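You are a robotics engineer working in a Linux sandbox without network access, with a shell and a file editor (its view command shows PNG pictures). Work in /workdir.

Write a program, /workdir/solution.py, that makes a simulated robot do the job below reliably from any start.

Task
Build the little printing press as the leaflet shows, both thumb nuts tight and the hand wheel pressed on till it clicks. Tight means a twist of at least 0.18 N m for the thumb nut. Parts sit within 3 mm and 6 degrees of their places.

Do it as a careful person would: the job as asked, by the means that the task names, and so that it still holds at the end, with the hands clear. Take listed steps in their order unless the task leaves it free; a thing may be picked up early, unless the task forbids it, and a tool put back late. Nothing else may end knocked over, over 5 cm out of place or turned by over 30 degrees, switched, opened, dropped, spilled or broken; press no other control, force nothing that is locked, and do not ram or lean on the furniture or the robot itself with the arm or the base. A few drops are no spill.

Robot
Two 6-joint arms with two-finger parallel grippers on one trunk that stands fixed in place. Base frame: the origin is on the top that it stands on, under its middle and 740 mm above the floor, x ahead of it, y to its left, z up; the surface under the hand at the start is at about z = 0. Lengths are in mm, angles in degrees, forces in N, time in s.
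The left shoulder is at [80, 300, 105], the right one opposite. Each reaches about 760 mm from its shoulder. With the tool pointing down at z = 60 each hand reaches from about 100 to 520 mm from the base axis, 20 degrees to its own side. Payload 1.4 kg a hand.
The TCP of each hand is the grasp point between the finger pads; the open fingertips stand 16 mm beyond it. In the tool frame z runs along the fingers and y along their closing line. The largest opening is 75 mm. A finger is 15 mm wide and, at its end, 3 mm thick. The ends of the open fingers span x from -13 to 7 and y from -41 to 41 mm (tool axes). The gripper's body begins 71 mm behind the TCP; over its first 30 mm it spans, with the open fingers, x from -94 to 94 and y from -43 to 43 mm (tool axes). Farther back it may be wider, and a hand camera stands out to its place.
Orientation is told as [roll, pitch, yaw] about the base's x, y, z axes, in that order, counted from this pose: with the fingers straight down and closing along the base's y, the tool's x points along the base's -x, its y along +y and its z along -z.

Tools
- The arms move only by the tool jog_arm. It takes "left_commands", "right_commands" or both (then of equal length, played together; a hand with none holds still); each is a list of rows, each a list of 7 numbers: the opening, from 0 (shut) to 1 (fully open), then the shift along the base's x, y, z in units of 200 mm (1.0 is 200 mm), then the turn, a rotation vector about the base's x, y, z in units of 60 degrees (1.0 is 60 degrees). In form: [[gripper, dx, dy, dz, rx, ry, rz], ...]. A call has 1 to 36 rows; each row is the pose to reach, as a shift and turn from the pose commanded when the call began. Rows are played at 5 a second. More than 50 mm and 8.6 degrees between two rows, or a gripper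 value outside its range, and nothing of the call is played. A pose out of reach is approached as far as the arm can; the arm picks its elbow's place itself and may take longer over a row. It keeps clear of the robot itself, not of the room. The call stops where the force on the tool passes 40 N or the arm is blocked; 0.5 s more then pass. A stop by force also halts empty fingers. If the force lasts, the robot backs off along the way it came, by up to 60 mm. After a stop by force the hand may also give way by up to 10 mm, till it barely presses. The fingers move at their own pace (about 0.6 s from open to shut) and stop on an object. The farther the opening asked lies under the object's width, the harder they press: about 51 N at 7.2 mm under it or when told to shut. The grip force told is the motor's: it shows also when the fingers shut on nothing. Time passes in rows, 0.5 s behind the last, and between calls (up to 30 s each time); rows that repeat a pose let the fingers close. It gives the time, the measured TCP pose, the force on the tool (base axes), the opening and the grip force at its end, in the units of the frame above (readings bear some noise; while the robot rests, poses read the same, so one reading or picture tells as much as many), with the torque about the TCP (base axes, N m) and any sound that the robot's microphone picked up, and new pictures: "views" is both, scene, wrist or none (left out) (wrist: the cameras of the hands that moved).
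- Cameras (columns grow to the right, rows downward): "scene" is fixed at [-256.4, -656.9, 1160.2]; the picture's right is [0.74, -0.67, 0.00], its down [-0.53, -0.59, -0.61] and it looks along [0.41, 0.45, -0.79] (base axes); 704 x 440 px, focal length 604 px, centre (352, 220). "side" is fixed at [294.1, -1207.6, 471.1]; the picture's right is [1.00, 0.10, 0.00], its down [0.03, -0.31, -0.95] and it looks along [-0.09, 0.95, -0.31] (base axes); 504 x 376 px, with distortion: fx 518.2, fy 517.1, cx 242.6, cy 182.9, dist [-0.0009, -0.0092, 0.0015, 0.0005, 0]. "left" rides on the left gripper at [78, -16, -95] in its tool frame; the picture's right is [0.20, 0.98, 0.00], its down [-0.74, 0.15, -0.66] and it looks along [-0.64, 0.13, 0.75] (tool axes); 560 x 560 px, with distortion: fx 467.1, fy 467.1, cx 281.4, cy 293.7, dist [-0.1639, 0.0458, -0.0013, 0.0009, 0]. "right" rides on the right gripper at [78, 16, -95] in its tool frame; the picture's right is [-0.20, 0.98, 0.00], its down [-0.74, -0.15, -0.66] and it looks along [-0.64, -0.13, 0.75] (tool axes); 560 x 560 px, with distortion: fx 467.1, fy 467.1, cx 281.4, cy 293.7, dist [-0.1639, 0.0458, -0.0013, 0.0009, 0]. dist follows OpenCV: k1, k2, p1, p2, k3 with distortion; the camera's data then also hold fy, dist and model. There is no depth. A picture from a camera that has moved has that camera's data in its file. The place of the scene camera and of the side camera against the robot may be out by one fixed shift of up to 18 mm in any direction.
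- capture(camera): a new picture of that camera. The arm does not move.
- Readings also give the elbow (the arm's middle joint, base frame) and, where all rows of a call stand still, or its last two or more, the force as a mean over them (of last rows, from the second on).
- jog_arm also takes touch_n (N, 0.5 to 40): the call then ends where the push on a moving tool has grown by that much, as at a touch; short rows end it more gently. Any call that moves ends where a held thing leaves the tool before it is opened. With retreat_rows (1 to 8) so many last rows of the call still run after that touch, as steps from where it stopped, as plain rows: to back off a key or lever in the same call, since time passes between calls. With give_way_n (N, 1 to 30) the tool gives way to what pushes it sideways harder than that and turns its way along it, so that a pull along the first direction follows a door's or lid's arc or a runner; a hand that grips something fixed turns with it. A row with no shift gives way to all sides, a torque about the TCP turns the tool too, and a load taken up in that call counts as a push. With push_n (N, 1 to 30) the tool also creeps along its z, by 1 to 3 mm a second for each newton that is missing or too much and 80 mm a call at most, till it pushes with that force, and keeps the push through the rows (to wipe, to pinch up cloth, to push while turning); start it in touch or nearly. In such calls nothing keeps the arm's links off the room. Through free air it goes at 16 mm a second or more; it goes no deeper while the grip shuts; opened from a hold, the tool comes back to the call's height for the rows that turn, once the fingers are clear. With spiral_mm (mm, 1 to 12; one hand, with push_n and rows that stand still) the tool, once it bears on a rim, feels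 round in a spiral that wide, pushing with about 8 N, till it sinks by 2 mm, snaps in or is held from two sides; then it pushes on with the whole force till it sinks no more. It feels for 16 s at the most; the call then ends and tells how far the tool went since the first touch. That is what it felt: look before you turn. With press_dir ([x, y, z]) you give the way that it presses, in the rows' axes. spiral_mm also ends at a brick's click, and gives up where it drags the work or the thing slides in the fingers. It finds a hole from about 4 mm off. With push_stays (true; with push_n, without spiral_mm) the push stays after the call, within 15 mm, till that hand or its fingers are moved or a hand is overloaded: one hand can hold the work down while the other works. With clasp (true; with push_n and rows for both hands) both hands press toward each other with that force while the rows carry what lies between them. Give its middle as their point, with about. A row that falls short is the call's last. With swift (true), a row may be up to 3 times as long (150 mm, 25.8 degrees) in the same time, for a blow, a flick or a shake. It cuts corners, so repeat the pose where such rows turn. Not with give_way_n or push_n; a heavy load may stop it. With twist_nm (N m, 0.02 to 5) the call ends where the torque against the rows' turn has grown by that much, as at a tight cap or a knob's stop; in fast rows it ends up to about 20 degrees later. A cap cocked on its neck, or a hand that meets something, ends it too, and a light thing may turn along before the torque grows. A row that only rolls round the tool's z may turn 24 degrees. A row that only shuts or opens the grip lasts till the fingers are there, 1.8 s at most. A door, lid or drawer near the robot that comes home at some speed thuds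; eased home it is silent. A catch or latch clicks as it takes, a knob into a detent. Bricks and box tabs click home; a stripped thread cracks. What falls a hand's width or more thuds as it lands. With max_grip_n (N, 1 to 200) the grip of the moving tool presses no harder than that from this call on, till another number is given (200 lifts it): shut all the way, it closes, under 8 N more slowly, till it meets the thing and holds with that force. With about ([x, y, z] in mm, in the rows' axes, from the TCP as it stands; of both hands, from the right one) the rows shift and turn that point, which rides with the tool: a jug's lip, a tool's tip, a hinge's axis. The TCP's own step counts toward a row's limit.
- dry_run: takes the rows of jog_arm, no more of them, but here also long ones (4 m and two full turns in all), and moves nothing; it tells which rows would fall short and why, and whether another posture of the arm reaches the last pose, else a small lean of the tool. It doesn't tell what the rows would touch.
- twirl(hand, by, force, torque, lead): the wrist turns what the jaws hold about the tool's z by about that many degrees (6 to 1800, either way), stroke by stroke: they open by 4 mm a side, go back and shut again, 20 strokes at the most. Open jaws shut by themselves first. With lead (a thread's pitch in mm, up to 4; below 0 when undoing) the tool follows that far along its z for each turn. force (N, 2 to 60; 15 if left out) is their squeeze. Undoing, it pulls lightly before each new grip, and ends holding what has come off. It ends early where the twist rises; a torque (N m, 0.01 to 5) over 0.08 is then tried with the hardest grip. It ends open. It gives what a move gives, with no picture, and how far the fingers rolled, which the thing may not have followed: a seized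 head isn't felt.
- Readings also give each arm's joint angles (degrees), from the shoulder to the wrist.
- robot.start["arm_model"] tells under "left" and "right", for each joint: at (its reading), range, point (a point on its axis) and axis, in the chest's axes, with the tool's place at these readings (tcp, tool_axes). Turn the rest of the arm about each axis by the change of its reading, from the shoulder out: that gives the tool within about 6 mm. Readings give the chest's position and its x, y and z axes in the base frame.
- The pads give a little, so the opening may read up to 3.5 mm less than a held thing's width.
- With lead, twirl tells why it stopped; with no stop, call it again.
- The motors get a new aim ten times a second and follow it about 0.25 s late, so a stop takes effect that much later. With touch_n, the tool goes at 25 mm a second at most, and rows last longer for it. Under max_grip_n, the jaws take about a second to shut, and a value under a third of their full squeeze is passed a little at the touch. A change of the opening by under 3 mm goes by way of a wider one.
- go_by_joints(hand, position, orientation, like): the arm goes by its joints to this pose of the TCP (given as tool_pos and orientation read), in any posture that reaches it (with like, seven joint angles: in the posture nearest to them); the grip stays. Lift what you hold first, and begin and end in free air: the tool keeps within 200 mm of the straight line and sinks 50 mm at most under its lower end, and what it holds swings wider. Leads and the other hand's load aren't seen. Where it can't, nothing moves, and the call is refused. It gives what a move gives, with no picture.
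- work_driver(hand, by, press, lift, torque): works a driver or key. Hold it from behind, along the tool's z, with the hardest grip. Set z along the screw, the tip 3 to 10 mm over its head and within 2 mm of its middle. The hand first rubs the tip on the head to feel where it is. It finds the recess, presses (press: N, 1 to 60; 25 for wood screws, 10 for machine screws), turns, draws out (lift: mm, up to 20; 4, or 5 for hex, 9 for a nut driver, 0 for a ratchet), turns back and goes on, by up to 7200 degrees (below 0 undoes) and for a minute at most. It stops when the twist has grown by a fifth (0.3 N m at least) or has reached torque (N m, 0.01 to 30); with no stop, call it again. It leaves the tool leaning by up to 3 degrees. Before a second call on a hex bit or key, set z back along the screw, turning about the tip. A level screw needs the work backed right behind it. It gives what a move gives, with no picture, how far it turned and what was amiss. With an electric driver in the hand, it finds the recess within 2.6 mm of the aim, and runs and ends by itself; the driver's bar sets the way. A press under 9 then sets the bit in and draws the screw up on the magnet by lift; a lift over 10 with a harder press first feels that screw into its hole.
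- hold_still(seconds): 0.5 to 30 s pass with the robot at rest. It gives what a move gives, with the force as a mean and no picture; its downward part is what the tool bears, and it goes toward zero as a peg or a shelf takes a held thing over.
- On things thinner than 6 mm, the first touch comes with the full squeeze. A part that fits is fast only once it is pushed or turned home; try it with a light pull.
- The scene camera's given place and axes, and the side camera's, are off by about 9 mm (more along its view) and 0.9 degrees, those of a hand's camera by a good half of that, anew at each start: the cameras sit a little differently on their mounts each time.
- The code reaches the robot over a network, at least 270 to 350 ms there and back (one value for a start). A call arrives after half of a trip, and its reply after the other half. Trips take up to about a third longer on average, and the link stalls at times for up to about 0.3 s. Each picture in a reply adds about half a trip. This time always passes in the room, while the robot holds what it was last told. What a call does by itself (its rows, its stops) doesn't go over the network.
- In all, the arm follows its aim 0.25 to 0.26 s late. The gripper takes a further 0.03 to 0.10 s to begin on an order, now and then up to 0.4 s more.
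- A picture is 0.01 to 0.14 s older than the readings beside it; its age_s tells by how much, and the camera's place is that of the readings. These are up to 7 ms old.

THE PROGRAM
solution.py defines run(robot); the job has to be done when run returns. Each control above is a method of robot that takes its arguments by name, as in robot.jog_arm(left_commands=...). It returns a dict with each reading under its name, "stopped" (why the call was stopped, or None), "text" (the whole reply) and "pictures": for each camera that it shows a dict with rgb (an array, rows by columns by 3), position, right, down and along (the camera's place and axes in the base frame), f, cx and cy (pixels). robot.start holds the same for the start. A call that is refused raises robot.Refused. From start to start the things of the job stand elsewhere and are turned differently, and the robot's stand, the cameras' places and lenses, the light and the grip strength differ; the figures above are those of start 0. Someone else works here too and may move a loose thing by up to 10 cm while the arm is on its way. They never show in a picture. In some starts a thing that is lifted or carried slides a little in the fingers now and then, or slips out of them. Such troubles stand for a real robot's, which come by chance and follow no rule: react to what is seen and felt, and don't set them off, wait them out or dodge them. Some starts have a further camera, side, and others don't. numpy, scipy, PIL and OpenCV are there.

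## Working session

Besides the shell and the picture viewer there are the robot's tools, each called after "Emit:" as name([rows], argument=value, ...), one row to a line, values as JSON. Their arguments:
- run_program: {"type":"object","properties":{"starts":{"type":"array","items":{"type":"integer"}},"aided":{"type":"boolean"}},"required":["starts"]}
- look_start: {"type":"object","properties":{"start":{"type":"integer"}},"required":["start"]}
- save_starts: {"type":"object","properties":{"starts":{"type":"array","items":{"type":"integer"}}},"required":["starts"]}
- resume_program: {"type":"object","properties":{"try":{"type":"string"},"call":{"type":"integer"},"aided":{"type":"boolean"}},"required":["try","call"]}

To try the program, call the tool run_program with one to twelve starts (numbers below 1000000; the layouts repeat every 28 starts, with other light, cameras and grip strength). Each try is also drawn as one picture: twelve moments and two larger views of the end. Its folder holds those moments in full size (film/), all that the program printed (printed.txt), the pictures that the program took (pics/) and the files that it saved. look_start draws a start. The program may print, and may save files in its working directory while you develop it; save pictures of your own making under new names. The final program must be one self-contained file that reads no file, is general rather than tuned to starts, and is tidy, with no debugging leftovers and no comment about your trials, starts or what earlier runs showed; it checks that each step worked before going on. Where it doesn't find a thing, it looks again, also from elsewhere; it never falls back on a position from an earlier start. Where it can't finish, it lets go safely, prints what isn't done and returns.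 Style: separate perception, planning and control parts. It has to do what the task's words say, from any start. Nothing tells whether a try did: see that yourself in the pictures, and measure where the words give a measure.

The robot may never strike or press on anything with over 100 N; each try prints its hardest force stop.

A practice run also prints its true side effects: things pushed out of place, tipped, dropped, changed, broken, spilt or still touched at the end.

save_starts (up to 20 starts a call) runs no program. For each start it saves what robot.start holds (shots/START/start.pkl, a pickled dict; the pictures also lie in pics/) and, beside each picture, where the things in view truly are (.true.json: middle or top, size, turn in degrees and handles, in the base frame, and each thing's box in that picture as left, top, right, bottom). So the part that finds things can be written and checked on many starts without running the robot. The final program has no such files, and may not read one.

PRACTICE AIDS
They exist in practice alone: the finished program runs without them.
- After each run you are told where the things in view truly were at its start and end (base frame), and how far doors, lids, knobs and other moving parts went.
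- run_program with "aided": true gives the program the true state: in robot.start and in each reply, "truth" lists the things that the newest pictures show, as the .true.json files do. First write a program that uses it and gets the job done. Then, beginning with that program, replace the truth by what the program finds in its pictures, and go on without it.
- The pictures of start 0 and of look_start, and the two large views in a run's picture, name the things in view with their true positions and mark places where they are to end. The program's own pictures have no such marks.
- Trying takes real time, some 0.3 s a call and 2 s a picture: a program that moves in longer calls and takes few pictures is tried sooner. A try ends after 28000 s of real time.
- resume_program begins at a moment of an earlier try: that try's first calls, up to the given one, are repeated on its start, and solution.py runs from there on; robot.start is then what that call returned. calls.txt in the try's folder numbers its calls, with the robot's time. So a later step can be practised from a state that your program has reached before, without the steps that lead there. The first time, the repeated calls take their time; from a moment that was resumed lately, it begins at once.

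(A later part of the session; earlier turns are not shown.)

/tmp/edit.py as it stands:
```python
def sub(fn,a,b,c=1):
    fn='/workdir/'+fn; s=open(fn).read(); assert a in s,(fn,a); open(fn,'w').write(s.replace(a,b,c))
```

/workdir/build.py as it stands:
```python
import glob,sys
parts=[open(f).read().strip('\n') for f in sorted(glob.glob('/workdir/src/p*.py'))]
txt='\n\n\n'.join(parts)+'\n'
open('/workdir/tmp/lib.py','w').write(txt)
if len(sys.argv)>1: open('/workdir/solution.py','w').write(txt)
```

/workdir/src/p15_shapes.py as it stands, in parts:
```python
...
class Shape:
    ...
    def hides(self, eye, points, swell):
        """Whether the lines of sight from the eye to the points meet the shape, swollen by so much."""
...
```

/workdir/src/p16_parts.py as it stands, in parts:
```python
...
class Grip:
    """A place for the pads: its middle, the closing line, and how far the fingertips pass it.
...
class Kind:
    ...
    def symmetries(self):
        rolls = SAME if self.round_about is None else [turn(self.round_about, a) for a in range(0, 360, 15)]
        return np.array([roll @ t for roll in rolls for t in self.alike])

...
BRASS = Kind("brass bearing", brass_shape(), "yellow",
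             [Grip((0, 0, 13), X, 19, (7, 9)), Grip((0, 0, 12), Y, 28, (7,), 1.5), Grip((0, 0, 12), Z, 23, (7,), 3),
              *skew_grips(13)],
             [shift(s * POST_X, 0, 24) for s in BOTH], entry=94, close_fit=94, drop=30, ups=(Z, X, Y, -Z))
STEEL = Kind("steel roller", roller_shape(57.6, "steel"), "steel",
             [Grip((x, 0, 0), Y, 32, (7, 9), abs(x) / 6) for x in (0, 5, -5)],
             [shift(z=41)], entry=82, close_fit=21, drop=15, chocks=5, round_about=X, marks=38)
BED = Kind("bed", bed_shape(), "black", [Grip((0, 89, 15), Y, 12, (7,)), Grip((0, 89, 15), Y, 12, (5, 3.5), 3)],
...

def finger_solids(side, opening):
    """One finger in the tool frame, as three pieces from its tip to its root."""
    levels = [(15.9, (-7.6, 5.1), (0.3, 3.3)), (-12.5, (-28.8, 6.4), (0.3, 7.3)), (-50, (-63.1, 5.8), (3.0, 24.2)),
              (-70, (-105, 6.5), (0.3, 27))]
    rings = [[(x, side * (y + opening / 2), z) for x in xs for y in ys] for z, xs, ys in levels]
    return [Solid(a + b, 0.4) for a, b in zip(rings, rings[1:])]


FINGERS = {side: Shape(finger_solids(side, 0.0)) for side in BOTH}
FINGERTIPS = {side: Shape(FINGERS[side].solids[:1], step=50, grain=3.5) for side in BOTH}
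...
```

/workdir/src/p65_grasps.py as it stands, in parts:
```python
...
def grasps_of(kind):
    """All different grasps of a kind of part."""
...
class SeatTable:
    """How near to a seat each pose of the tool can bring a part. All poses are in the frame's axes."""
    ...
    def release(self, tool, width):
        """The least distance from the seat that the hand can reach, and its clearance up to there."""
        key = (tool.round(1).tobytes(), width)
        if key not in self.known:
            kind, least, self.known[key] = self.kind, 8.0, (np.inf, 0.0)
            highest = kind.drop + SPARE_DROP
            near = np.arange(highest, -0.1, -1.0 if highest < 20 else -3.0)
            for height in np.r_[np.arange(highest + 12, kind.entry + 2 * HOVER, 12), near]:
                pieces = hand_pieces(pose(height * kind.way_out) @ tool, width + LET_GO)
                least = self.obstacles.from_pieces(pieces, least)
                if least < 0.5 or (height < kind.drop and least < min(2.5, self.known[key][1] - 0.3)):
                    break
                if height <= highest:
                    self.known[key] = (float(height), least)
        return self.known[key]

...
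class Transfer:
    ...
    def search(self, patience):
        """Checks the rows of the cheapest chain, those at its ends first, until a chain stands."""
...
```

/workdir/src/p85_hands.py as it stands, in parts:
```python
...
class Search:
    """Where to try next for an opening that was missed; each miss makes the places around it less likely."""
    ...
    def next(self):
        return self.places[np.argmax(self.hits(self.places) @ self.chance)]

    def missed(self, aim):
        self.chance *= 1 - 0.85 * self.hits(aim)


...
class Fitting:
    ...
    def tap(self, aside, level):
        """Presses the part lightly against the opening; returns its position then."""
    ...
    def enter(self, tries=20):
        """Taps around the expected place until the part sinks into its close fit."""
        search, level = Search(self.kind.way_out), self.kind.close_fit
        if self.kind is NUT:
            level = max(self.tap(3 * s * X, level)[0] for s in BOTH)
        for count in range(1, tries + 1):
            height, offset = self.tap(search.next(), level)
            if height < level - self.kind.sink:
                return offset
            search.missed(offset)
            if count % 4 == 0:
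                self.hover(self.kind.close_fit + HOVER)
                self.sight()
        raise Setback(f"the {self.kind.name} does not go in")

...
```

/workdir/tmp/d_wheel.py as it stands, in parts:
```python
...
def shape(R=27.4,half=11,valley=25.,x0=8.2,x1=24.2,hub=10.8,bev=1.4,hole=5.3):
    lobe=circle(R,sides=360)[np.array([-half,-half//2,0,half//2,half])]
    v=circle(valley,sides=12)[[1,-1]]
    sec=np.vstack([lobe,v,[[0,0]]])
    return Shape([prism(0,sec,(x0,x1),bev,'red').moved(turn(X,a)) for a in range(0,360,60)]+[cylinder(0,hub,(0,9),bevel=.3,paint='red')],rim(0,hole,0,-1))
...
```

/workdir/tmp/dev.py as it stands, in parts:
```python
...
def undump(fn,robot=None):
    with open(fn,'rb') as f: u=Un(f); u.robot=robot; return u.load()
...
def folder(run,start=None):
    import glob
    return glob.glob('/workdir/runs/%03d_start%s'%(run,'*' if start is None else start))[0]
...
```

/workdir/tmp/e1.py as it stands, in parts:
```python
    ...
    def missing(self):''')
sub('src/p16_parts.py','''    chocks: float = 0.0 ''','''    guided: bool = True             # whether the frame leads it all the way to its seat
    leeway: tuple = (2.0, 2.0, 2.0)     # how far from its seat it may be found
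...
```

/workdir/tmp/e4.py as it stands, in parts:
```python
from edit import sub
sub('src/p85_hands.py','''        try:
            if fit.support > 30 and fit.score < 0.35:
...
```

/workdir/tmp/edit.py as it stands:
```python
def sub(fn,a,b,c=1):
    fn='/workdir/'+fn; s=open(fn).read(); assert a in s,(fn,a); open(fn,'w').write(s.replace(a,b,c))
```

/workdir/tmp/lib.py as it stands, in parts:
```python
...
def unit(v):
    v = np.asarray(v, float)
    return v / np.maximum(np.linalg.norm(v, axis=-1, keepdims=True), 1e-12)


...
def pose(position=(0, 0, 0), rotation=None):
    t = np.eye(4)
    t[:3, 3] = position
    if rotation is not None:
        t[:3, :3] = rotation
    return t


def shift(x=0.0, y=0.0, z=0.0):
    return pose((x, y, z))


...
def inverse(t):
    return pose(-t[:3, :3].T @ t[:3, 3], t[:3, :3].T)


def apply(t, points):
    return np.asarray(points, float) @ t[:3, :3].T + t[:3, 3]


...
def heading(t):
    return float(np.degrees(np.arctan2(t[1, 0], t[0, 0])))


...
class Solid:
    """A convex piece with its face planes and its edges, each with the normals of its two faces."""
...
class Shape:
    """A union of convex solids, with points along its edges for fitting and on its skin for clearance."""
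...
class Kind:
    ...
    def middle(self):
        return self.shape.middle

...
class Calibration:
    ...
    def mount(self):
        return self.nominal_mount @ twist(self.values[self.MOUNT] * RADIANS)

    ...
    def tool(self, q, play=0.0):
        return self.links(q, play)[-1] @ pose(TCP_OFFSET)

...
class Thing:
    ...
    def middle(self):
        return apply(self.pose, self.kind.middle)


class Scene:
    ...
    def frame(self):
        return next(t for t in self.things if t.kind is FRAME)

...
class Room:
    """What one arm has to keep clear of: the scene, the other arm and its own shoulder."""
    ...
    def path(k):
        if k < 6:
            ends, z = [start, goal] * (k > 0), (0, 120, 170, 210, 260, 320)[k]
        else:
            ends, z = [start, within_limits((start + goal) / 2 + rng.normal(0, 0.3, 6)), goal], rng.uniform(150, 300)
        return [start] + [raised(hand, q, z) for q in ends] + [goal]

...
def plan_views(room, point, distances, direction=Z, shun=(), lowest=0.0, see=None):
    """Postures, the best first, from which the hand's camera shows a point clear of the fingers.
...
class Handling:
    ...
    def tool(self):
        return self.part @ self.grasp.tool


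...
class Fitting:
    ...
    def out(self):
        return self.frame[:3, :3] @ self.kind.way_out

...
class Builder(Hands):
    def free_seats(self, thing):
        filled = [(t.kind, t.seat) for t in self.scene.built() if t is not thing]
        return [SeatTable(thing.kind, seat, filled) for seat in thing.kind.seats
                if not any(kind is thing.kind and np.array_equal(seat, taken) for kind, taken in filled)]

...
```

```bash
cd /workdir; export OMP_NUM_THREADS=1
python3 - <<'E'
import sys; sys.path.insert(0,'tmp')
from edit import sub
sub('src/p16_parts.py','''    """One finger in the tool frame, as three pieces from its tip to its root."""
    levels = [(15.9, (-7.6, 5.1), (0.3, 3.3)), (-12.5, (-28.8, 6.4), (0.3, 7.3)), (-50, (-63.1, 5.8), (3.0, 24.2)),
              (-70, (-105, 6.5), (0.3, 27))]
    rings = [[(x, side * (y + opening / 2), z) for x in xs for y in ys] for z, xs, ys in levels]
    return [Solid(a + b, 0.4) for a, b in zip(rings, rings[1:])]
''','''    """One finger in the tool frame, as four pieces from its tip to its root."""
    levels = [(15.9, (-7.6, 5.1), (0.3, 3.3)), (-12.5, (-28.8, 6.4), (0.3, 7.3)), (-37.4, (-54, 6.0), (2.0, 18.5)),
              (-50, (-81, 5.8), (3.0, 24.2)), (-55, (-105, 6.0), (2.0, 26)), (-70, (-105, 6.5), (0.3, 27))]
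    rings = [[(x, side * y, z) for x in xs for y in ys] for z, xs, ys in levels]
    return [Solid(sum(rings[a:b], []), 0.4) for a, b in ((0, 2), (1, 3), (2, 4), (3, 6))]
''')
sub('src/p16_parts.py','def finger_solids(side, opening):','def finger_solids(side):')
sub('src/p16_parts.py','Shape(finger_solids(side, 0.0))','Shape(finger_solids(side))')
E
python3 build.py; cat > tmp/s2.py <<'E'
from tru import *
filled=[(BRASS,s) for s in BRASS.seats]
STEEL.drop=22
T=SeatTable(STEEL,STEEL.seats[0],filled); out=[]
for g in grasps_of(STEEL):
    for s in STEEL.symmetries[::2]:
        t=STEEL.seats[0]@s@g.tool
        if t[2,2]<-0.7:
            h,c=T.release(t,g.width)
            if h<np.inf: out.append((h,round(c,1),t[:3,3].round(1).tolist(),t[:3,2].round(2).tolist()))
for o in sorted(out)[:50]: print(o)
E
python3 tmp/s2.py; sed -n 140,330p src/p65_grasps.py
```

```text
(10.0, 2.5, [1.1, -1.5, 46.8], [0.38, 0.24, -0.89])
(10.0, 2.9, [0.4, -2.0, 48.6], [0.38, 0.24, -0.89])
(13.0, 2.7, [8.6, 2.2, 49.1], [-0.26, -0.25, -0.93])
(16.0, 1.2, [8.6, 4.2, 48.2], [-0.26, -0.48, -0.84])
(16.0, 2.5, [1.1, 3.0, 46.2], [0.38, -0.46, -0.8])
(16.0, 2.5, [8.6, -4.2, 48.2], [-0.26, 0.48, -0.84])
(16.0, 3.3, [8.1, -3.2, 46.6], [-0.26, 0.48, -0.84])
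(16.0, 3.6, [0.4, 3.9, 47.8], [0.38, -0.46, -0.8])
(19.0, 1.4, [-3.9, 1.5, 46.8], [0.38, -0.24, -0.89])
(19.0, 2.0, [-3.1, -1.7, 47.2], [0.26, 0.25, -0.93])
(19.0, 2.3, [1.1, 1.5, 46.8], [0.38, -0.24, -0.89])
(19.0, 2.5, [-3.6, -2.2, 49.1], [0.26, 0.25, -0.93])
(19.0, 2.5, [8.1, 3.2, 46.6], [-0.26, -0.48, -0.84])
(19.0, 2.7, [9.6, 3.9, 47.8], [-0.38, -0.46, -0.8])
(19.0, 3.0, [-4.6, -2.0, 48.6], [0.38, 0.24, -0.89])
(19.0, 3.2, [-4.6, -3.9, 47.8], [0.38, 0.46, -0.8])
(19.0, 3.3, [-3.9, -1.5, 46.8], [0.38, 0.24, -0.89])
(19.0, 3.4, [0.4, 2.0, 48.6], [0.38, -0.24, -0.89])
(19.0, 3.7, [8.1, 1.7, 47.2], [-0.26, -0.25, -0.93])
(22.0, 0.6, [1.1, -3.0, 46.2], [0.38, 0.46, -0.8])
(22.0, 0.7, [-5.6, -3.6, 47.2], [0.5, 0.43, -0.75])
(22.0, 0.7, [-0.6, -3.6, 47.2], [0.5, 0.43, -0.75])
(22.0, 1.1, [0.4, -3.9, 47.8], [0.38, 0.46, -0.8])
(22.0, 1.1, [7.5, 2.3, 49.5], [-0.13, -0.26, -0.96])
(22.0, 1.4, [-4.6, 2.0, 48.6], [0.38, -0.24, -0.89])
(22.0, 1.7, [8.6, -2.2, 49.1], [-0.26, 0.25, -0.93])
(22.0, 1.8, [-3.9, 3.0, 46.2], [0.38, -0.46, -0.8])
(22.0, 1.9, [-3.9, 0.0, 47.0], [0.38, 0.0, -0.92])
(22.0, 2.1, [8.9, 1.5, 46.8], [-0.38, -0.24, -0.89])
(22.0, 2.6, [-4.6, 0.0, 48.8], [0.38, 0.0, -0.92])
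(22.0, 2.6, [9.6, 2.0, 48.6], [-0.38, -0.24, -0.89])
(22.0, 2.9, [-3.1, -3.2, 46.6], [0.26, 0.48, -0.84])
(22.0, 3.0, [-3.6, -4.2, 48.2], [0.26, 0.48, -0.84])
(22.0, 3.1, [-3.9, -3.0, 46.2], [0.38, 0.46, -0.8])
(22.0, 3.2, [-4.6, 3.9, 47.8], [0.38, -0.46, -0.8])
(22.0, 3.6, [-3.1, 3.2, 46.6], [0.26, -0.48, -0.84])
(22.0, 4.1, [8.9, 3.0, 46.2], [-0.38, -0.46, -0.8])
(22.0, 4.2, [-3.6, 4.2, 48.2], [0.26, -0.48, -0.84])
(25.0, 0.5, [1.9, -3.2, 46.6], [0.26, 0.48, -0.84])
(25.0, 0.5, [1.9, 3.2, 46.6], [0.26, -0.48, -0.84])
(25.0, 0.6, [7.2, 1.8, 47.5], [-0.13, -0.26, -0.96])
(25.0, 0.7, [-4.6, -1.4, 46.2], [0.5, 0.22, -0.84])
(25.0, 0.7, [0.4, -1.4, 46.2], [0.5, 0.22, -0.84])
(25.0, 0.9, [1.1, 0.0, 47.0], [0.38, 0.0, -0.92])
(25.0, 1.3, [9.6, 2.7, 45.7], [-0.5, -0.43, -0.75])
(25.0, 1.5, [9.6, 0.0, 48.8], [-0.38, -0.0, -0.92])
(25.0, 1.6, [-3.6, 2.2, 49.1], [0.26, -0.25, -0.93])
(25.0, 1.7, [-2.2, -3.4, 46.9], [0.13, 0.5, -0.86])
(25.0, 1.7, [-2.2, 3.4, 46.9], [0.13, -0.5, -0.86])
(25.0, 1.7, [7.2, -3.4, 46.9], [-0.13, 0.5, -0.86])
    return np.unique(np.reshape(places, (-1, 4, 4)), axis=0)


class Transfer:
    """Finds the cheapest chain of takings and leavings that brings a part to one of its seats.

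    A station is a resting pose of the part: 0 where it lies, 1 the seats, the others places
    where it can be set down to be taken anew. A hold is a grasp in one of the arms.
    With no seats given, the chain ends at one of those other places.
    """

    SOURCE, GOAL = 0, 1

    def __init__(self, arms, scene, thing, tables, shun=()):
        self.arms, self.scene, self.thing, self.kind, self.shun = arms, scene, thing, thing.kind, shun
        self.holder = next((arm for arm in arms if arm.load and arm.load.thing is thing), None)
        self.grasps = list(grasps_of(self.kind))
        if self.holder:
            self.grasps.append(replace(self.holder.load.grasp, tool=inverse(self.holder.load.pose)))
        self.tools = np.array([g.tool for g in self.grasps])
        self.rooms = {arm: Room(arm, scene, [thing], arm.other.parking) for arm in arms}
        self.others = Obstacles(scene.obstacles([thing]))
        self.rows = {key: [] for key in ("station", "hold", "part", "take", "leave")}
        self.seats, self.tables, self.checked, self.stations = tables, {}, set(), 2
        if not self.holder:
            self.add_source()
        for table in tables:
            self.add_seat(table)

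    def add(self, stations, grasps, parts, take, leave, moves):
        """Adds, for each arm, those of the rows that it still reaches after each of the moves."""
        tools = parts @ self.tools[grasps]
        first = len(self.rows["hold"])
        for k, arm in enumerate(self.arms):
            cost = awkwardness(tools) + np.max([reach_cost(arm, move @ tools) for move in moves], 0)
            keep = np.isfinite(cost)
            new = dict(station=stations, hold=grasps + k * len(self.grasps), part=parts,
                       take=cost + take + np.array([g.cost for g in self.grasps])[grasps], leave=cost + leave)
            for key, values in new.items():
                old = self.rows[key]
                self.rows[key] = np.concatenate([old, values[keep]]) if len(old) else values[keep]
        return range(first, len(self.rows["hold"]))

    def pairs(self, parts, steepest):
        """The grasps and part poses with the fingers pointing down enough and closing nearly level."""
        tools = parts[:, None] @ self.tools
        p, g = np.nonzero((tools[..., 2, 2] < -np.cos(np.radians(steepest))) & (np.abs(tools[..., 2, 1]) < 0.5))
        return p, g, tools[p, g]

    def add_source(self):
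        parts = self.thing.pose @ self.kind.symmetries
        p, g, tools = self.pairs(parts, 60)
        keep = lowest_point(tools, 30) > self.scene.floor_at(self.thing) + self.kind.skim
        self.add(np.full(keep.sum(), self.SOURCE), g[keep], parts[p[keep]], 0.0, np.inf, [shift(), shift(z=15)])

    def add_seat(self, table):
        out = self.scene.frame.pose[:3, :3] @ self.kind.way_out
        parts = self.scene.frame.pose @ table.seat @ self.kind.symmetries
        p, g, _ = self.pairs(parts, 95)
        p, g = (index[[not self.grasps[k].skew for k in g]] for index in (p, g))
        moves = [pose(out * self.kind.drop), pose(out * (self.kind.entry + HOVER))]
        if self.kind is NUT:
            moves += [moves[1] @ clockwise(parts[0], FIRST_STROKE * share) for share in (0.5, 1)]
        for row in self.add(np.full(len(p), self.GOAL), g, parts[p], np.inf, 0.0, moves):
            self.tables[row] = table

    def add_relays(self):
        """Stations between the arms and before each of them, in each of the part's resting poses."""
        kind = self.kind
        upright = (self.thing.pose @ kind.symmetries)[:, 2, :3] @ kind.ups[0]
        turning = upright.max() < 0.8
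        tilts = [np.eye(4)] + [turn(axis, 14 * s) for axis in (X, Y) for s in BOTH if turning]
        for up in kind.ups if turning else kind.ups[:1]:
            places = free_places(self.scene, self.thing, up)
            stations = self.stations + np.arange(len(places))
            self.stations += len(places)
            for k, tilt in enumerate(tilts):
                resting = tilt @ kind.standing(up)
                parts = shift(z=-apply(resting, kind.shape.corners)[:, 2].min()) @ resting @ kind.symmetries
                p, g, tools = self.pairs(parts, 45)
                spare = lowest_point(tools, 30) - kind.skim
                keep = (np.abs(tools[:, 2, 1]) < 0.12) & (spare > -FALL * (not kind.small))
                if keep.any() and len(places):
                    p, g, spare = p[keep], g[keep], np.tile(spare[keep], len(places))
                    placed = shifted((places[:, None] @ parts[p]).reshape(-1, 4, 4), np.outer(np.maximum(-spare, 0), Z))
                    self.add(np.repeat(stations, len(p)), np.tile(g, len(places)), placed,
                             np.where(spare > 0.3, 0.0, np.inf) + (np.inf if k else 0.0),
                             2.0 * bool(k) + 0.3 * np.maximum(-spare, 0), [shift(z=8)])

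    def handling(self, row):
        arm, grasp = divmod(self.rows["hold"][row], len(self.grasps))
        return Handling(self.arms[arm], self.grasps[grasp], self.rows["part"][row], self.tables.get(row))

    def approach(self, handling):
        """The opening with which to come to a lying part, and the clearance from other things."""
        part, best = Obstacles([(self.kind.shape, handling.part)]), (MAX_OPENING, -FAR)
        for spare in (18, 12, 7):
            opening, least = min(handling.grasp.width + spare, MAX_OPENING), spare / 2
            for back in (0, 12, 25, BACK_OFF):
                pieces = hand_pieces(handling.tool @ shift(z=-back), opening)
                least = min(self.others.from_pieces(pieces, least), part.from_pieces(pieces, least) + 2)
            best = max(best, (opening, least), key=lambda option: option[1])
            if least > 4:
                break
        return best

    def extra_cost(self, row):
        """What a close look at the clearances adds to a row's cost."""
        h = self.handling(row)
        table = h.table
        if table:
            local = inverse(self.scene.frame.pose) @ h.tool
            cost = table.cost(local, h.grasp.width, h.grasp not in grasps_of(self.kind))
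            out = self.scene.frame.pose[:3, :3] @ self.kind.way_out
            if not np.isfinite(cost):
                return cost
            ways = (table.release(local, h.grasp.width)[0] * out, (self.kind.entry + HOVER) * out + APPROACH * Z)
            tools, opening = [shifted(h.tool, way) for way in ways], h.grasp.width + LET_GO
        else:
            opening, clearance = self.approach(h)
            if clearance < 1.5:
                return np.inf
            cost, tools = 6 / clearance, [shifted(h.tool, 2.5 * Z), h.tool @ shift(z=-BACK_OFF)]
            cost += 3 * sum(gap(h.tool, earlier)[0] < 8 and gap(h.tool, earlier)[1] < 10 for earlier in self.shun)
        room = self.rooms[h.arm]
        near, far = (room.clearance(within_reach(h.arm, tool), opening, limit=12) for tool in tools)
        return cost + 24 / far - 2 if near > 0.5 and far > 3 else np.inf

    def chain(self):
        """The rows of the cheapest chain by the costs as they stand."""
        r, holds = self.rows, len(self.arms) * len(self.grasps)
        if not len(r["hold"]):
            return None
        own = np.arange(holds) % len(self.grasps) >= len(grasps_of(self.kind))
        take = np.where(own[r["hold"]], np.inf, r["take"])
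        lying, ends = np.full(self.stations, np.inf), np.arange(self.stations) >= self.GOAL
        ends[2:] = not self.seats
        for _ in range(5 if self.stations > 2 else 1):
            onward = np.where(ends, 0.0, lying + RELAY_COST)
            leaving, held = r["leave"] + onward[r["station"]], np.full(holds, np.inf)
            np.minimum.at(held, r["hold"], leaving)
            taking = take + held[r["hold"]]
            np.minimum.at(lying, r["station"], taking)
        rows, station = [], self.SOURCE
        while not ends[station]:
            if self.holder and not rows:
                hold = (self.arms.index(self.holder) + 1) * len(self.grasps) - 1
                if not np.isfinite(held[hold]):
                    return None
            elif np.isfinite(lying[station]) and len(rows) < 12:
                rows.append(int(np.argmin(np.where(r["station"] == station, taking, np.inf))))
                hold = r["hold"][rows[-1]]
            else:
                return None
            rows.append(int(np.argmin(np.where(r["hold"] == hold, leaving, np.inf))))
            station = r["station"][rows[-1]]
        return rows

    def check(self, row):
        self.checked.add(row)
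        extra = self.extra_cost(row)
        for key in ("take", "leave"):
            self.rows[key][row] += extra - HEAD_START
        return np.isfinite(extra)

    def search(self, patience):
        """Checks the rows of the cheapest chain, those at its ends first, until a chain stands."""
        for _ in range(patience):
            rows = self.chain()
            if rows is None:
                return None
            if self.checked.issuperset(rows):
                return [self.handling(row) for row in rows]
            all(row in self.checked or self.check(row) for row in rows[-1:] + rows[:-1])
        return None

    def can_take(self):
        rows = np.flatnonzero(np.equal(self.rows["station"], self.SOURCE))
        return any(self.check(row) for row in sorted(rows, key=lambda row: self.rows["take"][row]))

    def plan(self):
        """Takings and leavings in turn (a held part's begin with a leaving), or None."""
        direct = self.search(2000)
        if direct is None:
            self.add_relays()
        return direct or self.search(1500)
```

```bash
cd /workdir; export OMP_NUM_THREADS=1; python3 - <<'E'
import sys; sys.path.insert(0,'tmp')
from edit import sub
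sub('src/p16_parts.py','''             [Grip((x, 0, 0), Y, 32, (7, 9), abs(x) / 6) for x in (0, 5, -5)],
             [shift(z=41)], entry=82, close_fit=21, drop=15, chocks=5, round_about=X, marks=38)''','''             [Grip((x, 0, 0), Y, 32, (7, 9), abs(x) / 12) for x in (0, 4, -4, 8, -8)],
             [shift(z=41)], entry=82, drop=18, guided=False, chocks=5, round_about=X, marks=38)''')
sub('src/p65_grasps.py','near = np.arange(highest, -0.1, -1.0 if highest < 20 else -3.0)','near = np.arange(highest, -0.1, -1.0 if highest < 25 else -3.0)')
sub('src/p85_hands.py','''        search, level = Search(self.kind.way_out), self.kind.close_fit
''','''        search, level, drift = Search(self.kind.way_out), self.kind.close_fit, np.zeros(3)
''')
sub('src/p85_hands.py','''            height, offset = self.tap(search.next(), level)
            if height < level - self.kind.sink:
                return offset
            search.missed(offset)
''','''            aim = search.next()
            height, offset = self.tap(aim - drift, level)
            if height < level - self.kind.sink:
                return offset
            search.missed(offset)
            drift = np.clip(drift + 0.3 * (offset - aim), -1.5, 1.5)
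''')
E
python3 build.py; sed -i 's/^STEEL.drop=22//' tmp/s2.py; python3 tmp/s2.py | head -24; awk '/BEGIN brass1/,/DONE brass1/' runs/026_start69/dev.txt | grep -v spot | cut -c1-200 | head -50; for s in 71 72; do echo == $s; awk '/BEGIN brass0/,/DONE brass1/' runs/026_start$s/dev.txt | grep -E "examine|sits|release|!!" | cut -c1-200 | head -30; done
```

```text
(10.0, 2.9, [-0.6, -2.0, 48.6], [0.38, 0.24, -0.89])
(12.0, 2.7, [11.6, 2.2, 49.1], [-0.26, -0.25, -0.93])
(12.0, 3.1, [0.1, -1.5, 46.8], [0.38, 0.24, -0.89])
(13.0, 2.5, [7.6, 2.2, 49.1], [-0.26, -0.25, -0.93])
(13.0, 2.7, [3.4, -2.0, 48.6], [0.38, 0.24, -0.89])
(14.0, 2.6, [-0.6, 3.9, 47.8], [0.38, -0.46, -0.8])
(14.0, 2.6, [11.1, 1.7, 47.2], [-0.26, -0.25, -0.93])
(14.0, 2.9, [11.6, -4.2, 48.2], [-0.26, 0.48, -0.84])
(15.0, 0.7, [11.1, -1.7, 47.2], [-0.26, 0.25, -0.93])
(15.0, 1.1, [-4.6, 2.0, 48.6], [0.38, -0.24, -0.89])
(15.0, 2.6, [4.1, -1.5, 46.8], [0.38, 0.24, -0.89])
(15.0, 2.8, [7.1, -3.2, 46.6], [-0.26, 0.48, -0.84])
(16.0, 0.8, [-4.6, 3.9, 47.8], [0.38, -0.46, -0.8])
(16.0, 1.1, [3.4, 2.0, 48.6], [0.38, -0.24, -0.89])
(16.0, 1.1, [4.1, -3.0, 46.2], [0.38, 0.46, -0.8])
(16.0, 2.3, [7.1, 1.7, 47.2], [-0.26, -0.25, -0.93])
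(16.0, 2.9, [0.1, 3.0, 46.2], [0.38, -0.46, -0.8])
(16.0, 3.2, [3.4, 3.9, 47.8], [0.38, -0.46, -0.8])
(16.0, 3.2, [11.1, -3.2, 46.6], [-0.26, 0.48, -0.84])
(17.0, 0.7, [12.6, 3.9, 47.8], [-0.38, -0.46, -0.8])
(17.0, 1.0, [3.4, 0.0, 46.4], [0.5, 0.0, -0.87])
(17.0, 1.4, [-4.6, 0.0, 48.8], [0.38, 0.0, -0.92])
(17.0, 1.4, [-3.9, 1.5, 46.8], [0.38, -0.24, -0.89])
(17.0, 2.1, [7.6, 4.2, 48.2], [-0.26, -0.48, -0.84])
[106 89/508s] BEGIN brass1
[111 92/526s]  p41 examine brass bearing 2 0.75 737 [-0.3 -0.1  0.2  0.   0.7 -0.5]
[111 92/526s]  p41 plan ['l tcp[354.  95.  26.] lean0 w19 q[-31.  32.  86.  62.  -1.   4.] g[-0.  1. 20.]', 'l tcp[181. 201.  50.] lean0 w19 q[-26. -13. 133.  60.  -1. -13.] g[-0.  1. 20.]']
[114 92/531s]  p42 pregrasp 0.82 353 [ 0.3  0.1  0.   0.1 -0.5  0.4]
[118 92/535s]  p42 closed 18.3 19 [-0.5  0.6 -0.6 -0.3 -0.   0.1]
[121 93/541s]  p43 in hand 0.78 241 [ 0.1  0.2 -1.  -0.1  0.2  0. ] 18.3
[121 93/541s]  p43 plan ['l tcp[325. 274.  25.] lean0 w19 q[  8.   7. 120.  53.  -2. -84.] g[-0.  1. 19.]', 'l tcp[325. 274.  26.] lean0 w19 q[  8.   7. 120.  53.  -1. -84.] g[-0.  1. 20.]', 'l tcp[18
[123 93/558s]  p44 in hand 0.8 241 [-0.  -0.  -0.3  0.1 -0.2  0.1] 18.3
[134 96/587s]  p46 examine brass bearing 2 0.68 675 [-0.4 -0.2 -0.1 -0.3  0.4  0.6]
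[134 96/587s]  p46 plan ['l tcp[324. 273.  26.] lean0 w19 q[  8.   7. 120.  53.  -1. -85.] g[-0.  1. 20.]', 'l tcp[181. 201.  50.] lean0 w19 q[-26. -13. 133.  60.  -1. -13.] g[-0.  1. 20.]']
[137 97/593s]  p47 pregrasp 0.8 352 [-0.2  0.2 -0.2  0.4  0.3  0.4]
[142 97/598s]  p47 closed 18.3 19 [ 0.1  0.  -0.1  0.  -0.2 -0.1]
[145 97/608s]  p48 in hand 0.8 245 [ 0.6  0.1 -0.5  0.1  0.1  0.3] 18.3
[145 97/608s]  p48 plan ['l tcp[182. 201.  50.] lean0 w19 q[-26. -13. 133.  60.  -1. -14.] g[-0.  1. 20.]']
[148 98/627s]  p49 in hand 0.82 245 [ 0.1  0.  -0.1  0.1  0.2 -0. ] 18.3
[148 98/627s]  p49 frame 0.73 602 [ 0.3 -0.1 -0.3 -0.1  0.  -0. ]
[151 99/635s]  p50 in hand 0.79 245 [ 0.  -0.  -0.1  0.  -0.1 -0. ] 18.3
[151 99/635s]  p50 frame 0.73 529 [ 0.3 -0.2 -0.2 -0.  -0.   0. ]
[153 99/642s]  p50 tap [-0. -0.  0.] 1.0 -5.9 [-0.2  0.2  0. ]
[154 99/647s]  p50 release 26.58 [-0.5 -0.   0. ]
[279 172/1030s]   !! the brass bearing is not to be found
[279 172/1030s] PRINT Setback with the brass bearing: the brass bearing is not to be found.
[285 174/1051s]  p107 examine frame 2 0.7 1428 [ 0.3 -0.3 -0.1 -0.1  0.1 -0.1]
[414 253/1459s]   !! the brass bearing is not to be found
[414 253/1459s] PRINT Setback with the brass bearing: the brass bearing is not to be found.
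[420 256/1478s]  p167 examine frame 2 0.68 1429 [ 0.  -0.1  0.   0.1 -0.1 -0.1]
[547 332/1789s]   !! the brass bearing is not to be found
[547 332/1789s] PRINT Setback with the brass bearing: the brass bearing is not to be found.
[553 334/1803s]  p226 examine frame 2 0.71 1432 [-0.1  0.2  0.1 -0.   0.1  0.1]
[680 408/2073s]   !! the brass bearing is not to be found
[680 408/2073s] PRINT Setback with the brass bearing: the brass bearing is not to be found.
[680 408/2073s]   !! the brass bearing could not be built in
[680 408/2073s] PRINT Stopped, as the brass bearing could not be built in. Not done: brass bearing, steel roller, bed, felt pad, black roller, white bearing, white bearing, bridge, thumb nut, thumb nu
[682 408/2078s] END brass[-0.6,0.8,0.5]/0/0 white:loose brass[-0.9,0.9,0.5]/0/0 white:loose steel:loose black:loose bed:loose felt :loose bridg:loose thumb:loose thumb:loose hand :loose
== 71
[77 69/369s]  p33 examine brass bearing 2 0.75 598 [-0.3 -0.5 -0.2 -1.1  0.4 -0.1]
[98 74/428s]  p38 examine brass bearing 2 0.71 642 [-0.4 -0.2 -0.1 -0.6  0.2 -0.2]
[117 76/487s]  p42 release 19.21 [ 0.3 -0.   0. ]
[123 81/503s]  p43 examine brass bearing 1 0.64 155 [-0.7 -1.5 -1.7 -3.7  1.7 -0.1]
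[123 81/503s]  p43 sits [-0.8  0.2 -1.7] 4.09
[123 81/503s]   !! the brass bearing is not in its place
[127 81/514s]  p45 examine frame 2 0.71 1652 [ 0.1  0.3  0.3  0.2 -0.2  0. ]
[131 85/530s]  p47 examine brass bearing 2 0.8 348 [ 0.7  1.7  1.5  3.9 -2.   0.2]
[131 85/530s]  p47 sits [ 0.2  0.1 -0.2] 0.41
[135 89/544s]  p49 examine brass bearing 2 0.67 543 [ 0.3  0.  -0.5 -0.7 -0.3  0. ]
[155 92/599s]  p53 release 28.16 [0.5 0.1 0. ]
[158 99/615s]   !! the left arm has no clear way
[164 109/647s]   !! the left arm has no clear way
[167 111/659s]  p55 examine brass bearing 2 0.72 442 [ 0.  -0.6  0.4  0.5  0.3  0. ]
[167 111/659s]  p55 sits [-0.7 -0.2  0.4] 0.58
== 72
[79 174/510s]  p34 examine brass bearing 2 0.72 652 [ 0.1  0.5 -0.6  0.1 -0.6 -0.9]
[100 177/568s]  p38 release 21.05 [-0.5  0.5  0. ]
[108 182/594s]  p40 examine brass bearing 2 0.81 367 [  -0.1    0.3    0.4    0.1   -0.1 -179.9]
[108 182/594s]  p40 sits [ 0.2 -0.3  0.4] 0.15
[112 191/614s]  p42 examine brass bearing 2 0.58 520 [ 0.5  0.9 -1.3 -0.6 -0.4  0.1]
[136 197/677s]  p47 examine brass bearing 2 0.77 479 [ 0.3  0.5 -0.5  0.3  0.  -0.1]
[164 199/738s]  p51 release 15.41 [-0.1 -0.3  0. ]
[289 267/1120s]   !! the brass bearing is not to be found
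[293 269/1135s]  p108 examine frame 2 0.67 1731 [-0.1 -0.1 -0.4  0.1  0.1 -0. ]
[414 341/1495s]   !! the brass bearing is not to be found
[415 342/1504s]   !! the right arm stopped: right hand out of reach, approached as far as the arm can
[416 342/1505s]   !! the right arm stopped: right hand out of reach, approached as far as the arm can
[421 344/1517s]  p166 examine frame 2 0.65 1740 [ 0.1 -0.1 -0.1 -0.1 -0.  -0. ]
[423 355/1534s]  p167 examine brass bearing 1 0.81 165 [ 0.1  0.8 -1.4 -0.5  0.4 -0.2]
[423 355/1534s]  p167 sits [-0.2 -0.9 -1.4] 0.71
```

```bash
cd /workdir; cat src/p40_fitting.py; sed -n 120,274p src/p55_finding.py
```

```text
# =============================================================================
# PERCEPTION: fitting solid models to the edges in pictures
# =============================================================================

@dataclass
class Outline:
    """The points of a model's edges that a picture should show."""
    points: np.ndarray
    pixels: np.ndarray
    normal: np.ndarray
    slopes: np.ndarray
    contour: np.ndarray


def outline(shape, t, picture, creases=True):
    """The visible edge points of a shape at pose t, and how its shift and turn move them across the edge."""
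    eye = apply(inverse(t), picture.pose[:3, 3])
    view = unit(eye - shape.points)
    f1, f2, along = ((view * v).sum(1) for v in (shape.n1, shape.n2, shape.tangent))
    facing = (f1 * f2 < 0) | (shape.crease & creases & (np.minimum(f1, f2) > 0))
    chosen = np.flatnonzero(facing & (np.abs(along) < 0.97))
    points, tangent, n1, n2 = shape.points[chosen], shape.tangent[chosen], shape.n1[chosen], shape.n2[chosen]
    view, contour = view[chosen], (f1 * f2 < 0)[chosen]
    across = unit(np.cross(tangent, view))
    across *= np.where((across * (n1 + n2)).sum(1) < 0, -1.0, 1.0)[:, None]
    rounded = np.where(contour[:, None], across, unit(n1 + n2)) - (n1 + n2) / (1 + (n1 * n2).sum(1))[:, None]
    world = apply(t, points + shape.bevel[chosen, None] * rounded)
    across, tangent = across @ t[:3, :3].T, tangent @ t[:3, :3].T
    pixels, ahead, aside = picture.project(np.stack([world, world + 0.1 * tangent, world + 0.1 * across]))
    normal = unit((ahead - pixels) @ [[0, 1], [-1, 0]])
    scale = ((aside - pixels) * normal).sum(1) * 10
    normal, scale = normal * np.sign(scale)[:, None], np.abs(scale)
    keep = np.flatnonzero(picture.frames(pixels, 4))
    keep = keep[~shape.hides(eye, points[keep], -0.15)]
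    keep = keep[~picture.hides(world[keep], but=(shape, t))]
    slopes = np.c_[across, np.cross(world - t[:3, 3], across)] * scale[:, None]
    return Outline(world[keep], pixels[keep], normal[keep], slopes[keep], contour[keep])


def edge_peaks(picture, line, reach):
    """The three clearest edges across each outline point: their offsets (pixels) and strengths (0 to 1)."""
    step = 0.5 if reach < 5 else 1.0
    offsets = np.arange(-reach - 1.5 * step, reach + 2 * step, step)
    across = line.pixels[:, None] + offsets[:, None] * line.normal[:, None]
    along = (line.normal @ [[0, 1], [-1, 0]])[:, None]
    profile = sum(sample(picture.smooth, across + d * along) for d in (-1.5, 0, 1.5)) / 3
    change = np.diff(profile, axis=1) / step
    grey = change.mean(2, keepdims=True)
    level = profile.mean((1, 2))[:, None] + 20
    strength = np.sqrt(grey[..., 0] ** 2 + 3 * ((change - grey) ** 2).sum(2)) / level
    before, here, after = strength[:, :-2], strength[:, 1:-1], strength[:, 2:]
    place = (offsets[1:-2] + step / 2) + step * (after - before) / np.maximum(2 * (2 * here - before - after), 1e-9)
    clear = np.where((here > before) & (here >= after), np.maximum(here - 0.008, 0), 0)
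    best = np.argsort(-clear, axis=1)[:, :3]
    clear = np.take_along_axis(clear, best, 1)
    worth = clear / (clear + 0.015) * np.sqrt(clear / (clear[:, :1] + 1e-9))
    return np.where(clear > 0, np.take_along_axis(place, best, 1), 0.0), worth


@dataclass
class Fit:
    """A fitted pose, the share of its outline that the pictures bear out, and its information."""
    pose: np.ndarray
    score: float = 0.0
    support: int = 0
    information: np.ndarray = None

    def doubt(self):
        """Standard deviations of the shift (mm) and the turn (degrees)."""
        return np.sqrt(np.diag(np.linalg.inv(self.information))) / RADIANS


def belief(spread, frame=np.eye(4)):
    """The information of standard deviations (mm, degrees) along and about the axes of a frame."""
    axes = np.kron(np.eye(2), frame[:3, :3])
    return axes @ np.diag((np.asarray(spread, float) * RADIANS) ** -2.0) @ axes.T


def fit_shape(shape, guess, pictures, prior, reaches=(10, 6, 3, 2), expected=None):
    """Fits a shape's pose to the pictures; the prior is about the expected pose, else about the guess."""
    expected = guess if expected is None else expected
    t, result = guess, Fit(guess, information=prior)
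    for reach in reaches:
        lines = [(p, outline(shape, t, p)) for p in pictures]
        lines = [(p, line) for p, line in lines if len(line.points) > 3]
        if not lines:
            return Fit(t, information=prior)
        offsets, worth = (np.vstack(a) for a in zip(*[edge_peaks(p, line, reach) for p, line in lines]))
        slopes = np.vstack([line.slopes for _, line in lines])
        trust = np.concatenate([np.where(line.contour, 1.0, 0.4) for _, line in lines])
        density = min(1.0, 150 * len(lines) / len(slopes))
        step, pull = np.zeros(6), prior @ difference(t, expected)
        for width in reach * np.array([0.8, 0.6, 0.45, 0.35, 0.3]):
            miss = offsets - (slopes @ step)[:, None]
            chance = worth * np.exp(-0.5 * (miss / width) ** 2)
            chance *= (trust / (chance.sum(1) + 0.25))[:, None] * density / (0.3 + width) ** 2
            information = (slopes.T * chance.sum(1)) @ slopes + prior
            step = np.linalg.solve(information, slopes.T @ (chance * offsets).sum(1) + pull)
        t = displaced(t, step)
        borne = (worth * np.exp(-0.5 * ((offsets - (slopes @ step)[:, None]) / 0.9) ** 2)).max(1)
        result = Fit(t, float(borne @ trust / trust.sum()), len(slopes), information)
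    return result


def fit_around(shape, expected, pictures, prior, enough=0.62):
    """Fits from the expected pose and, unless that is borne out well, from starts spread around it."""
    best = fit_shape(shape, expected, pictures, prior)
    if best.score < enough:
        units = RADIANS * np.repeat([1, 2.5], 3)
        values, axes = np.linalg.eigh(np.linalg.inv(prior) / np.outer(units, units))
        for k, times in itertools.product((-1, -2, -3), (1.3, -1.3)):
            step = times * np.sqrt(values[k]) * axes[:, k] * units
            fit = fit_shape(shape, displaced(expected, step), pictures, prior, (14, 8, 4, 2), expected)
            best = fit if fit.score > best.score + 0.02 else best
    return best
    worth = np.array([shown(p, points).mean() for p in pictures])
    sides, chosen = unit([p.pose[:3, 3] - points.mean(0) for p in pictures]), []
    while len(chosen) < count and worth.max() > 0.03:
        k = int(np.argmax(worth))
        chosen.append(pictures[k])
        worth *= 1 - 0.6 * np.exp((sides @ sides[k] - 1) / 0.06)
        worth[k] = 0
    return chosen


def resting_poses(kind, scene, centre, effort):
    """The poses at a point in which a part can lie: with effort 0 the usual way up, with 2 leaning on anything."""
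    tilts = [np.eye(4)]
    if effort == 2:
        tilts = [turn(apply(turn(Z, a), X), 22 if kind.small else 7) for a in range(0, 360, 72)]
    elif kind.small and abs(scene.inside_board(centre)) < kind.radius:
        inward = [scene.inside_board(centre + axis) - scene.inside_board(centre - axis) for axis in (X, Y, Z)]
        tilts += [turn(np.cross(inward, Z) + 1e-6, a) for a in (20, 40)]
    poses, seen = [], np.zeros((1, 4, 4))
    for up, yaw in itertools.product(kind.ups if effort else kind.ups[:1], range(0, 360, 15 if kind.small else 6)):
        level = turn(Z, yaw) @ kind.standing(up)
        if np.abs(seen - level).max((1, 2)).min() > 0.05:
            seen = np.vstack([seen, level @ kind.symmetries])
            poses += [tilt @ level for tilt in tilts]
    return [pose(centre - [*apply(t, kind.middle)[:2], apply(t, kind.shape.corners)[:, 2].min()]) @ t for t in poses]


def outline_scores(shape, t, shifts, picture, tolerance):
    """How well a picture bears out a shape's contour after each of some shifts, and the weight of that."""
    line = outline(shape, t, picture, creases=False)
    if len(line.points) < 8:
        return 0.0, 0.0
    picks = slice(0, None, len(line.points) // 60 + 1)
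    reach = max(1, round(tolerance * picture.focal[0] / np.linalg.norm(picture.pose[:3, 3] - line.points.mean(0))))
    directions = np.round(np.arctan2(*line.normal[picks].T[::-1]) / np.pi * ORIENTATIONS).astype(int) % ORIENTATIONS
    pixels = picture.project(line.points[picks] + shifts[:, None])
    u, v = np.moveaxis(np.clip(pixels.round().astype(int), 0, [picture.width - 1, picture.height - 1]), -1, 0)
    return oriented_edges(picture, reach)[v, u, directions].mean(1) / 120, np.sqrt(len(line.points))


def spot(kind, scene, centre, pictures, effort, without=()):
    """The pose of a part near a point that the pictures bear out best."""
    step, radius = (2.0, 12) if kind.small else (4.0, 28)
    centre = np.r_[centre[:2], scene.ground(centre)]
    views = best_views(pictures, centre + np.c_[circle(0.6 * kind.radius, sides=6), np.full(6, 12)], 5)
    across = np.arange(-radius, radius + 0.1, step)
    shifts, guesses = np.array(list(itertools.product(across, across, [0] if kind.small else [0, 8]))), []
    for t in resting_poses(kind, scene, centre, effort):
        scores = [outline_scores(kind.shape, t, shifts, p, 0.7 * step) for p in views[:3]]
        total = sum(score * weight for score, weight in scores) / (sum(weight for _, weight in scores) + 2)
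        if np.ndim(total):
            guesses.append((total.max(), pose(shifts[np.argmax(total)]) @ t))
    others, best = Obstacles(scene.obstacles(without)), Fit(pose(centre))
    prior, reaches = belief((7, 7, 5, 8, 8, 10)), (6, 4, 3, 2) if kind.small else (16, 10, 6, 3, 2)
    for _, t in sorted(guesses, key=lambda guess: -guess[0])[:3 + 3 * effort]:
        fit = fit_shape(kind.shape, t, views, prior, reaches)
        if fit.score > best.score and others.from_points(apply(fit.pose, kind.shape.skin), 1) > -4:
            best = fit
    if best.score > FOUND:
        rivals = [fit_shape(kind.shape, best.pose @ t, views, prior, reaches) for t in kind.lookalikes]
        best = max([best] + rivals, key=lambda fit: fit.score)
    best.score *= ramp(paint_match(kind, best.pose, views), 0.2, 0.5)
    return best


def settle_pose(thing, scene, pictures):
    """The best fit of a lying thing to close pictures, whichever way it may be turned."""
    kind = thing.kind
    fit = fit_around(kind.shape, thing.pose, pictures, belief((6, 6, 2.5, 5, 5, 10)))
    fit.score *= ramp(paint_match(kind, fit.pose, pictures), 0.2, 0.5)
    for effort, enough in ((1, 1.0 if kind.small or kind.lookalikes else SURELY_FOUND), (2, SURELY_FOUND)):
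        if fit.score < enough:
            rival = spot(kind, scene, thing.middle, pictures, effort, [thing])
            fit = rival if rival.score > fit.score + 0.01 else fit
    return fit


def frame_fit(scene, pictures):
    return fit_around(FRAME.shape, scene.frame.pose, pictures, belief((1, 1, 0.5, 0.15, 0.15, 0.5)), 0.45)


def seated_pose(thing, scene, pictures):
    """The best fit of a thing in its seat or on the way there. The pictures are placed by the frame first."""
    fit = frame_fit(scene, pictures)
    if fit.score > FOUND:
        scene.place(scene.frame, fit.pose)
    kind, frame = thing.kind, scene.frame.pose
    for picture in pictures:
        picture.pose = frame @ inverse(frame_fit(scene, [picture]).pose) @ picture.pose
    best, prior = Fit(thing.pose), belief((3, 3, 3, 3, 3, 3))
    for height in np.arange(0, kind.entry + 3, 5):
        if best.score < SURELY_FOUND or height < kind.leeway[2]:
            fit = fit_around(kind.shape, frame @ pose(height * kind.way_out) @ thing.seat, pictures, prior, 0.5 * (height == 0))
            fit.score *= ramp(paint_match(kind, fit.pose, pictures), 0.1, 0.3)
            best = fit if fit.score > best.score + 0.02 else best
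    return best


def name_plate_evidence(frame, pictures):
    """Above 0 if the pictures show the name plate where this pose of the frame has it, below 0 if not."""
    evidence = 0.0
    for picture, (sign, t) in itertools.product(pictures, ((1, frame), (-1, frame @ turn(Z, 180)))):
        points, toward_eye = apply(t, NAME_PLATE), picture.pose[:3, 3] - apply(t, NAME_PLATE[0])
        pixels = picture.project(points)
        free = picture.sees(pixels) & ~picture.hides(points, 2.0, (FRAME.shape, frame))
        if free.sum() > 8 and -toward_eye @ t[:3, 1] / (toward_eye @ toward_eye) * picture.focal[0] > 0.45:
            yellow, teal = (sample(paint_shares(picture, paint), pixels[free]).mean() for paint in ("yellow", "teal"))
            evidence += sign * (yellow - teal)
    return evidence


def likely_places(kind, pictures, area, count):
    """The places in an area where the pictures show most of a part's paint, or of edges if it is pale."""
    step, pale = 4.0, kind.colour in ("steel", "white")
    points = ground_points(area[0] - kind.marks, area[1] + kind.marks, step, BOARD_TOP + 10)
    cue = agreed(pictures, lambda p: clutter(p) if pale else paint_shares(p, kind.colour), points, 0.35)
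    cue = cv2.GaussianBlur(np.nan_to_num(cue), (0, 0), 0.45 * (kind.radius - kind.marks) / step)
    if kind.marks:
        ends = [ndimage.shift(cue, end, order=0) for end in circle(kind.marks / step, sides=72)]
        cue = np.minimum(ends[:36], ends[36:]).max(0)
    places = []
    while len(places) < count and cue.max() > 0.04:
        places.append(points[np.unravel_index(np.argmax(cue), cue.shape)])
        cue[np.linalg.norm(points - places[-1], axis=-1) < (22 if kind.small else 45)] = 0
    return places


def choose(candidates, wanted, least):
    """The best of some scored things that are wanted and lie apart."""
    chosen, wanted = [], list(wanted)
    for score, thing in sorted(candidates, key=lambda candidate: -candidate[0]):
        apart = all(np.linalg.norm(thing.middle - other.middle) > 18 for other in chosen)
        if score > least and thing.kind in wanted and apart:
            wanted.remove(thing.kind)
            chosen.append(thing)
    return chosen


def find_parts(wanted, scene, pictures, area):
    """Adds to the scene those of the wanted parts that the pictures show in an area, and returns them."""
    found = []
    for kinds in SEARCH_ORDER:
        missing, candidates = [kind for kind in wanted if kind in kinds], []
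        scene.cast_on(pictures)
        places = likely_places(kinds[0], pictures, area, 6 + 2 * len(missing)) if missing else []
        for effort, place in itertools.product(range(3), places):
            sure = choose(candidates, missing, SURELY_FOUND)
            if len(sure) < len(missing) and all(np.linalg.norm(t.middle - place) > t.kind.radius for t in sure):
                fits = [(kind, spot(kind, scene, place, pictures, effort)) for kind in kinds]
                candidates += [(fit.score, Thing(kind, fit.pose)) for kind, fit in fits]
                note("spot", place, effort, [(kind.name, round(fit.score, 2)) for kind, fit in fits])
        things = choose(candidates, missing, FOUND)
        scene.things += things
        found += things
    return found
```

```bash
cd /workdir; export OMP_NUM_THREADS=1; cat > tmp/s3.py <<'E'
from dev import *
from builtins import print
b,_,_=undump(folder(26,69)+'/ck_brass0.pkl'); sc=b.scene
print(sc.frame.pose[:3,3],heading(sc.frame.pose))
th=[t for t in sc.things if t.kind is BRASS and t.seat is None][0]
th.seat=b.free_seats(th)[0].seat; th.pose=sc.frame.pose@th.seat; print(th.middle)
kind=th.kind
top = th.middle + (apply(th.pose, kind.shape.corners)[:, 2].max() + 3 - th.middle[2]) * Z
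for arm in b.arms:
    room=Room(arm,sc,other_q=arm.other.parking); d=120+1.3*kind.radius
    for see in (top[None],None):
        t0=time.time(); v=list(plan_views(room,th.middle,d*np.array([1,.85,.7,1.25,1.6]),Z,[],see=see))
        print(arm.hand,see is None,len(v),round(time.time()-t0,1))
        for q,c in v[:6]:
            eye=apply(arm.calibration.tool(q),arm.calibration.mount[:3,3]); pts=apply(th.pose,kind.shape.skin); pts+=unit(pts-th.middle)*1.5
            print('    ',apply(inverse(sc.frame.pose),eye).round(),round(c,1),1-room.hides(eye,pts).mean())
E
python3 tmp/s3.py; grep -n "def hides" -A22 src/p15_shapes.py
```

```text
[170.69 156.51   6.04] 75.06608023081881
[182.51 200.88  41.6 ]
left False 0 3.1
left True 0 2.6
right False 0 2.5
right True 0 2.3
97:    def hides(self, eye, points, swell):
98-        """Whether the lines of sight from the eye to the points meet the shape, swollen by so much."""
99-        hidden = self.near_sight(eye, points, swell)
100-        if hidden.any():
101-            toward = self.planes[:, :3] @ (points[hidden] - eye).T
102-            facing = toward < 0
103-            at = (swell - self.planes[:, 3] - self.planes[:, :3] @ eye)[:, None] / (toward + 1e-12 * ~facing)
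104-            enter = np.maximum.reduceat(at * facing, self.first_plane)
105-            leave = np.minimum.reduceat(np.where(facing, 1.0, at), self.first_plane)
106-            hidden[hidden] = (enter < np.minimum(leave, 1)).any(0)
107-        return hidden
108-
109-
110-def block(x, y, z):
111-    """A box that is only there to be kept clear of."""
112-    return Shape([box(x, y, z)], step=5000)
```

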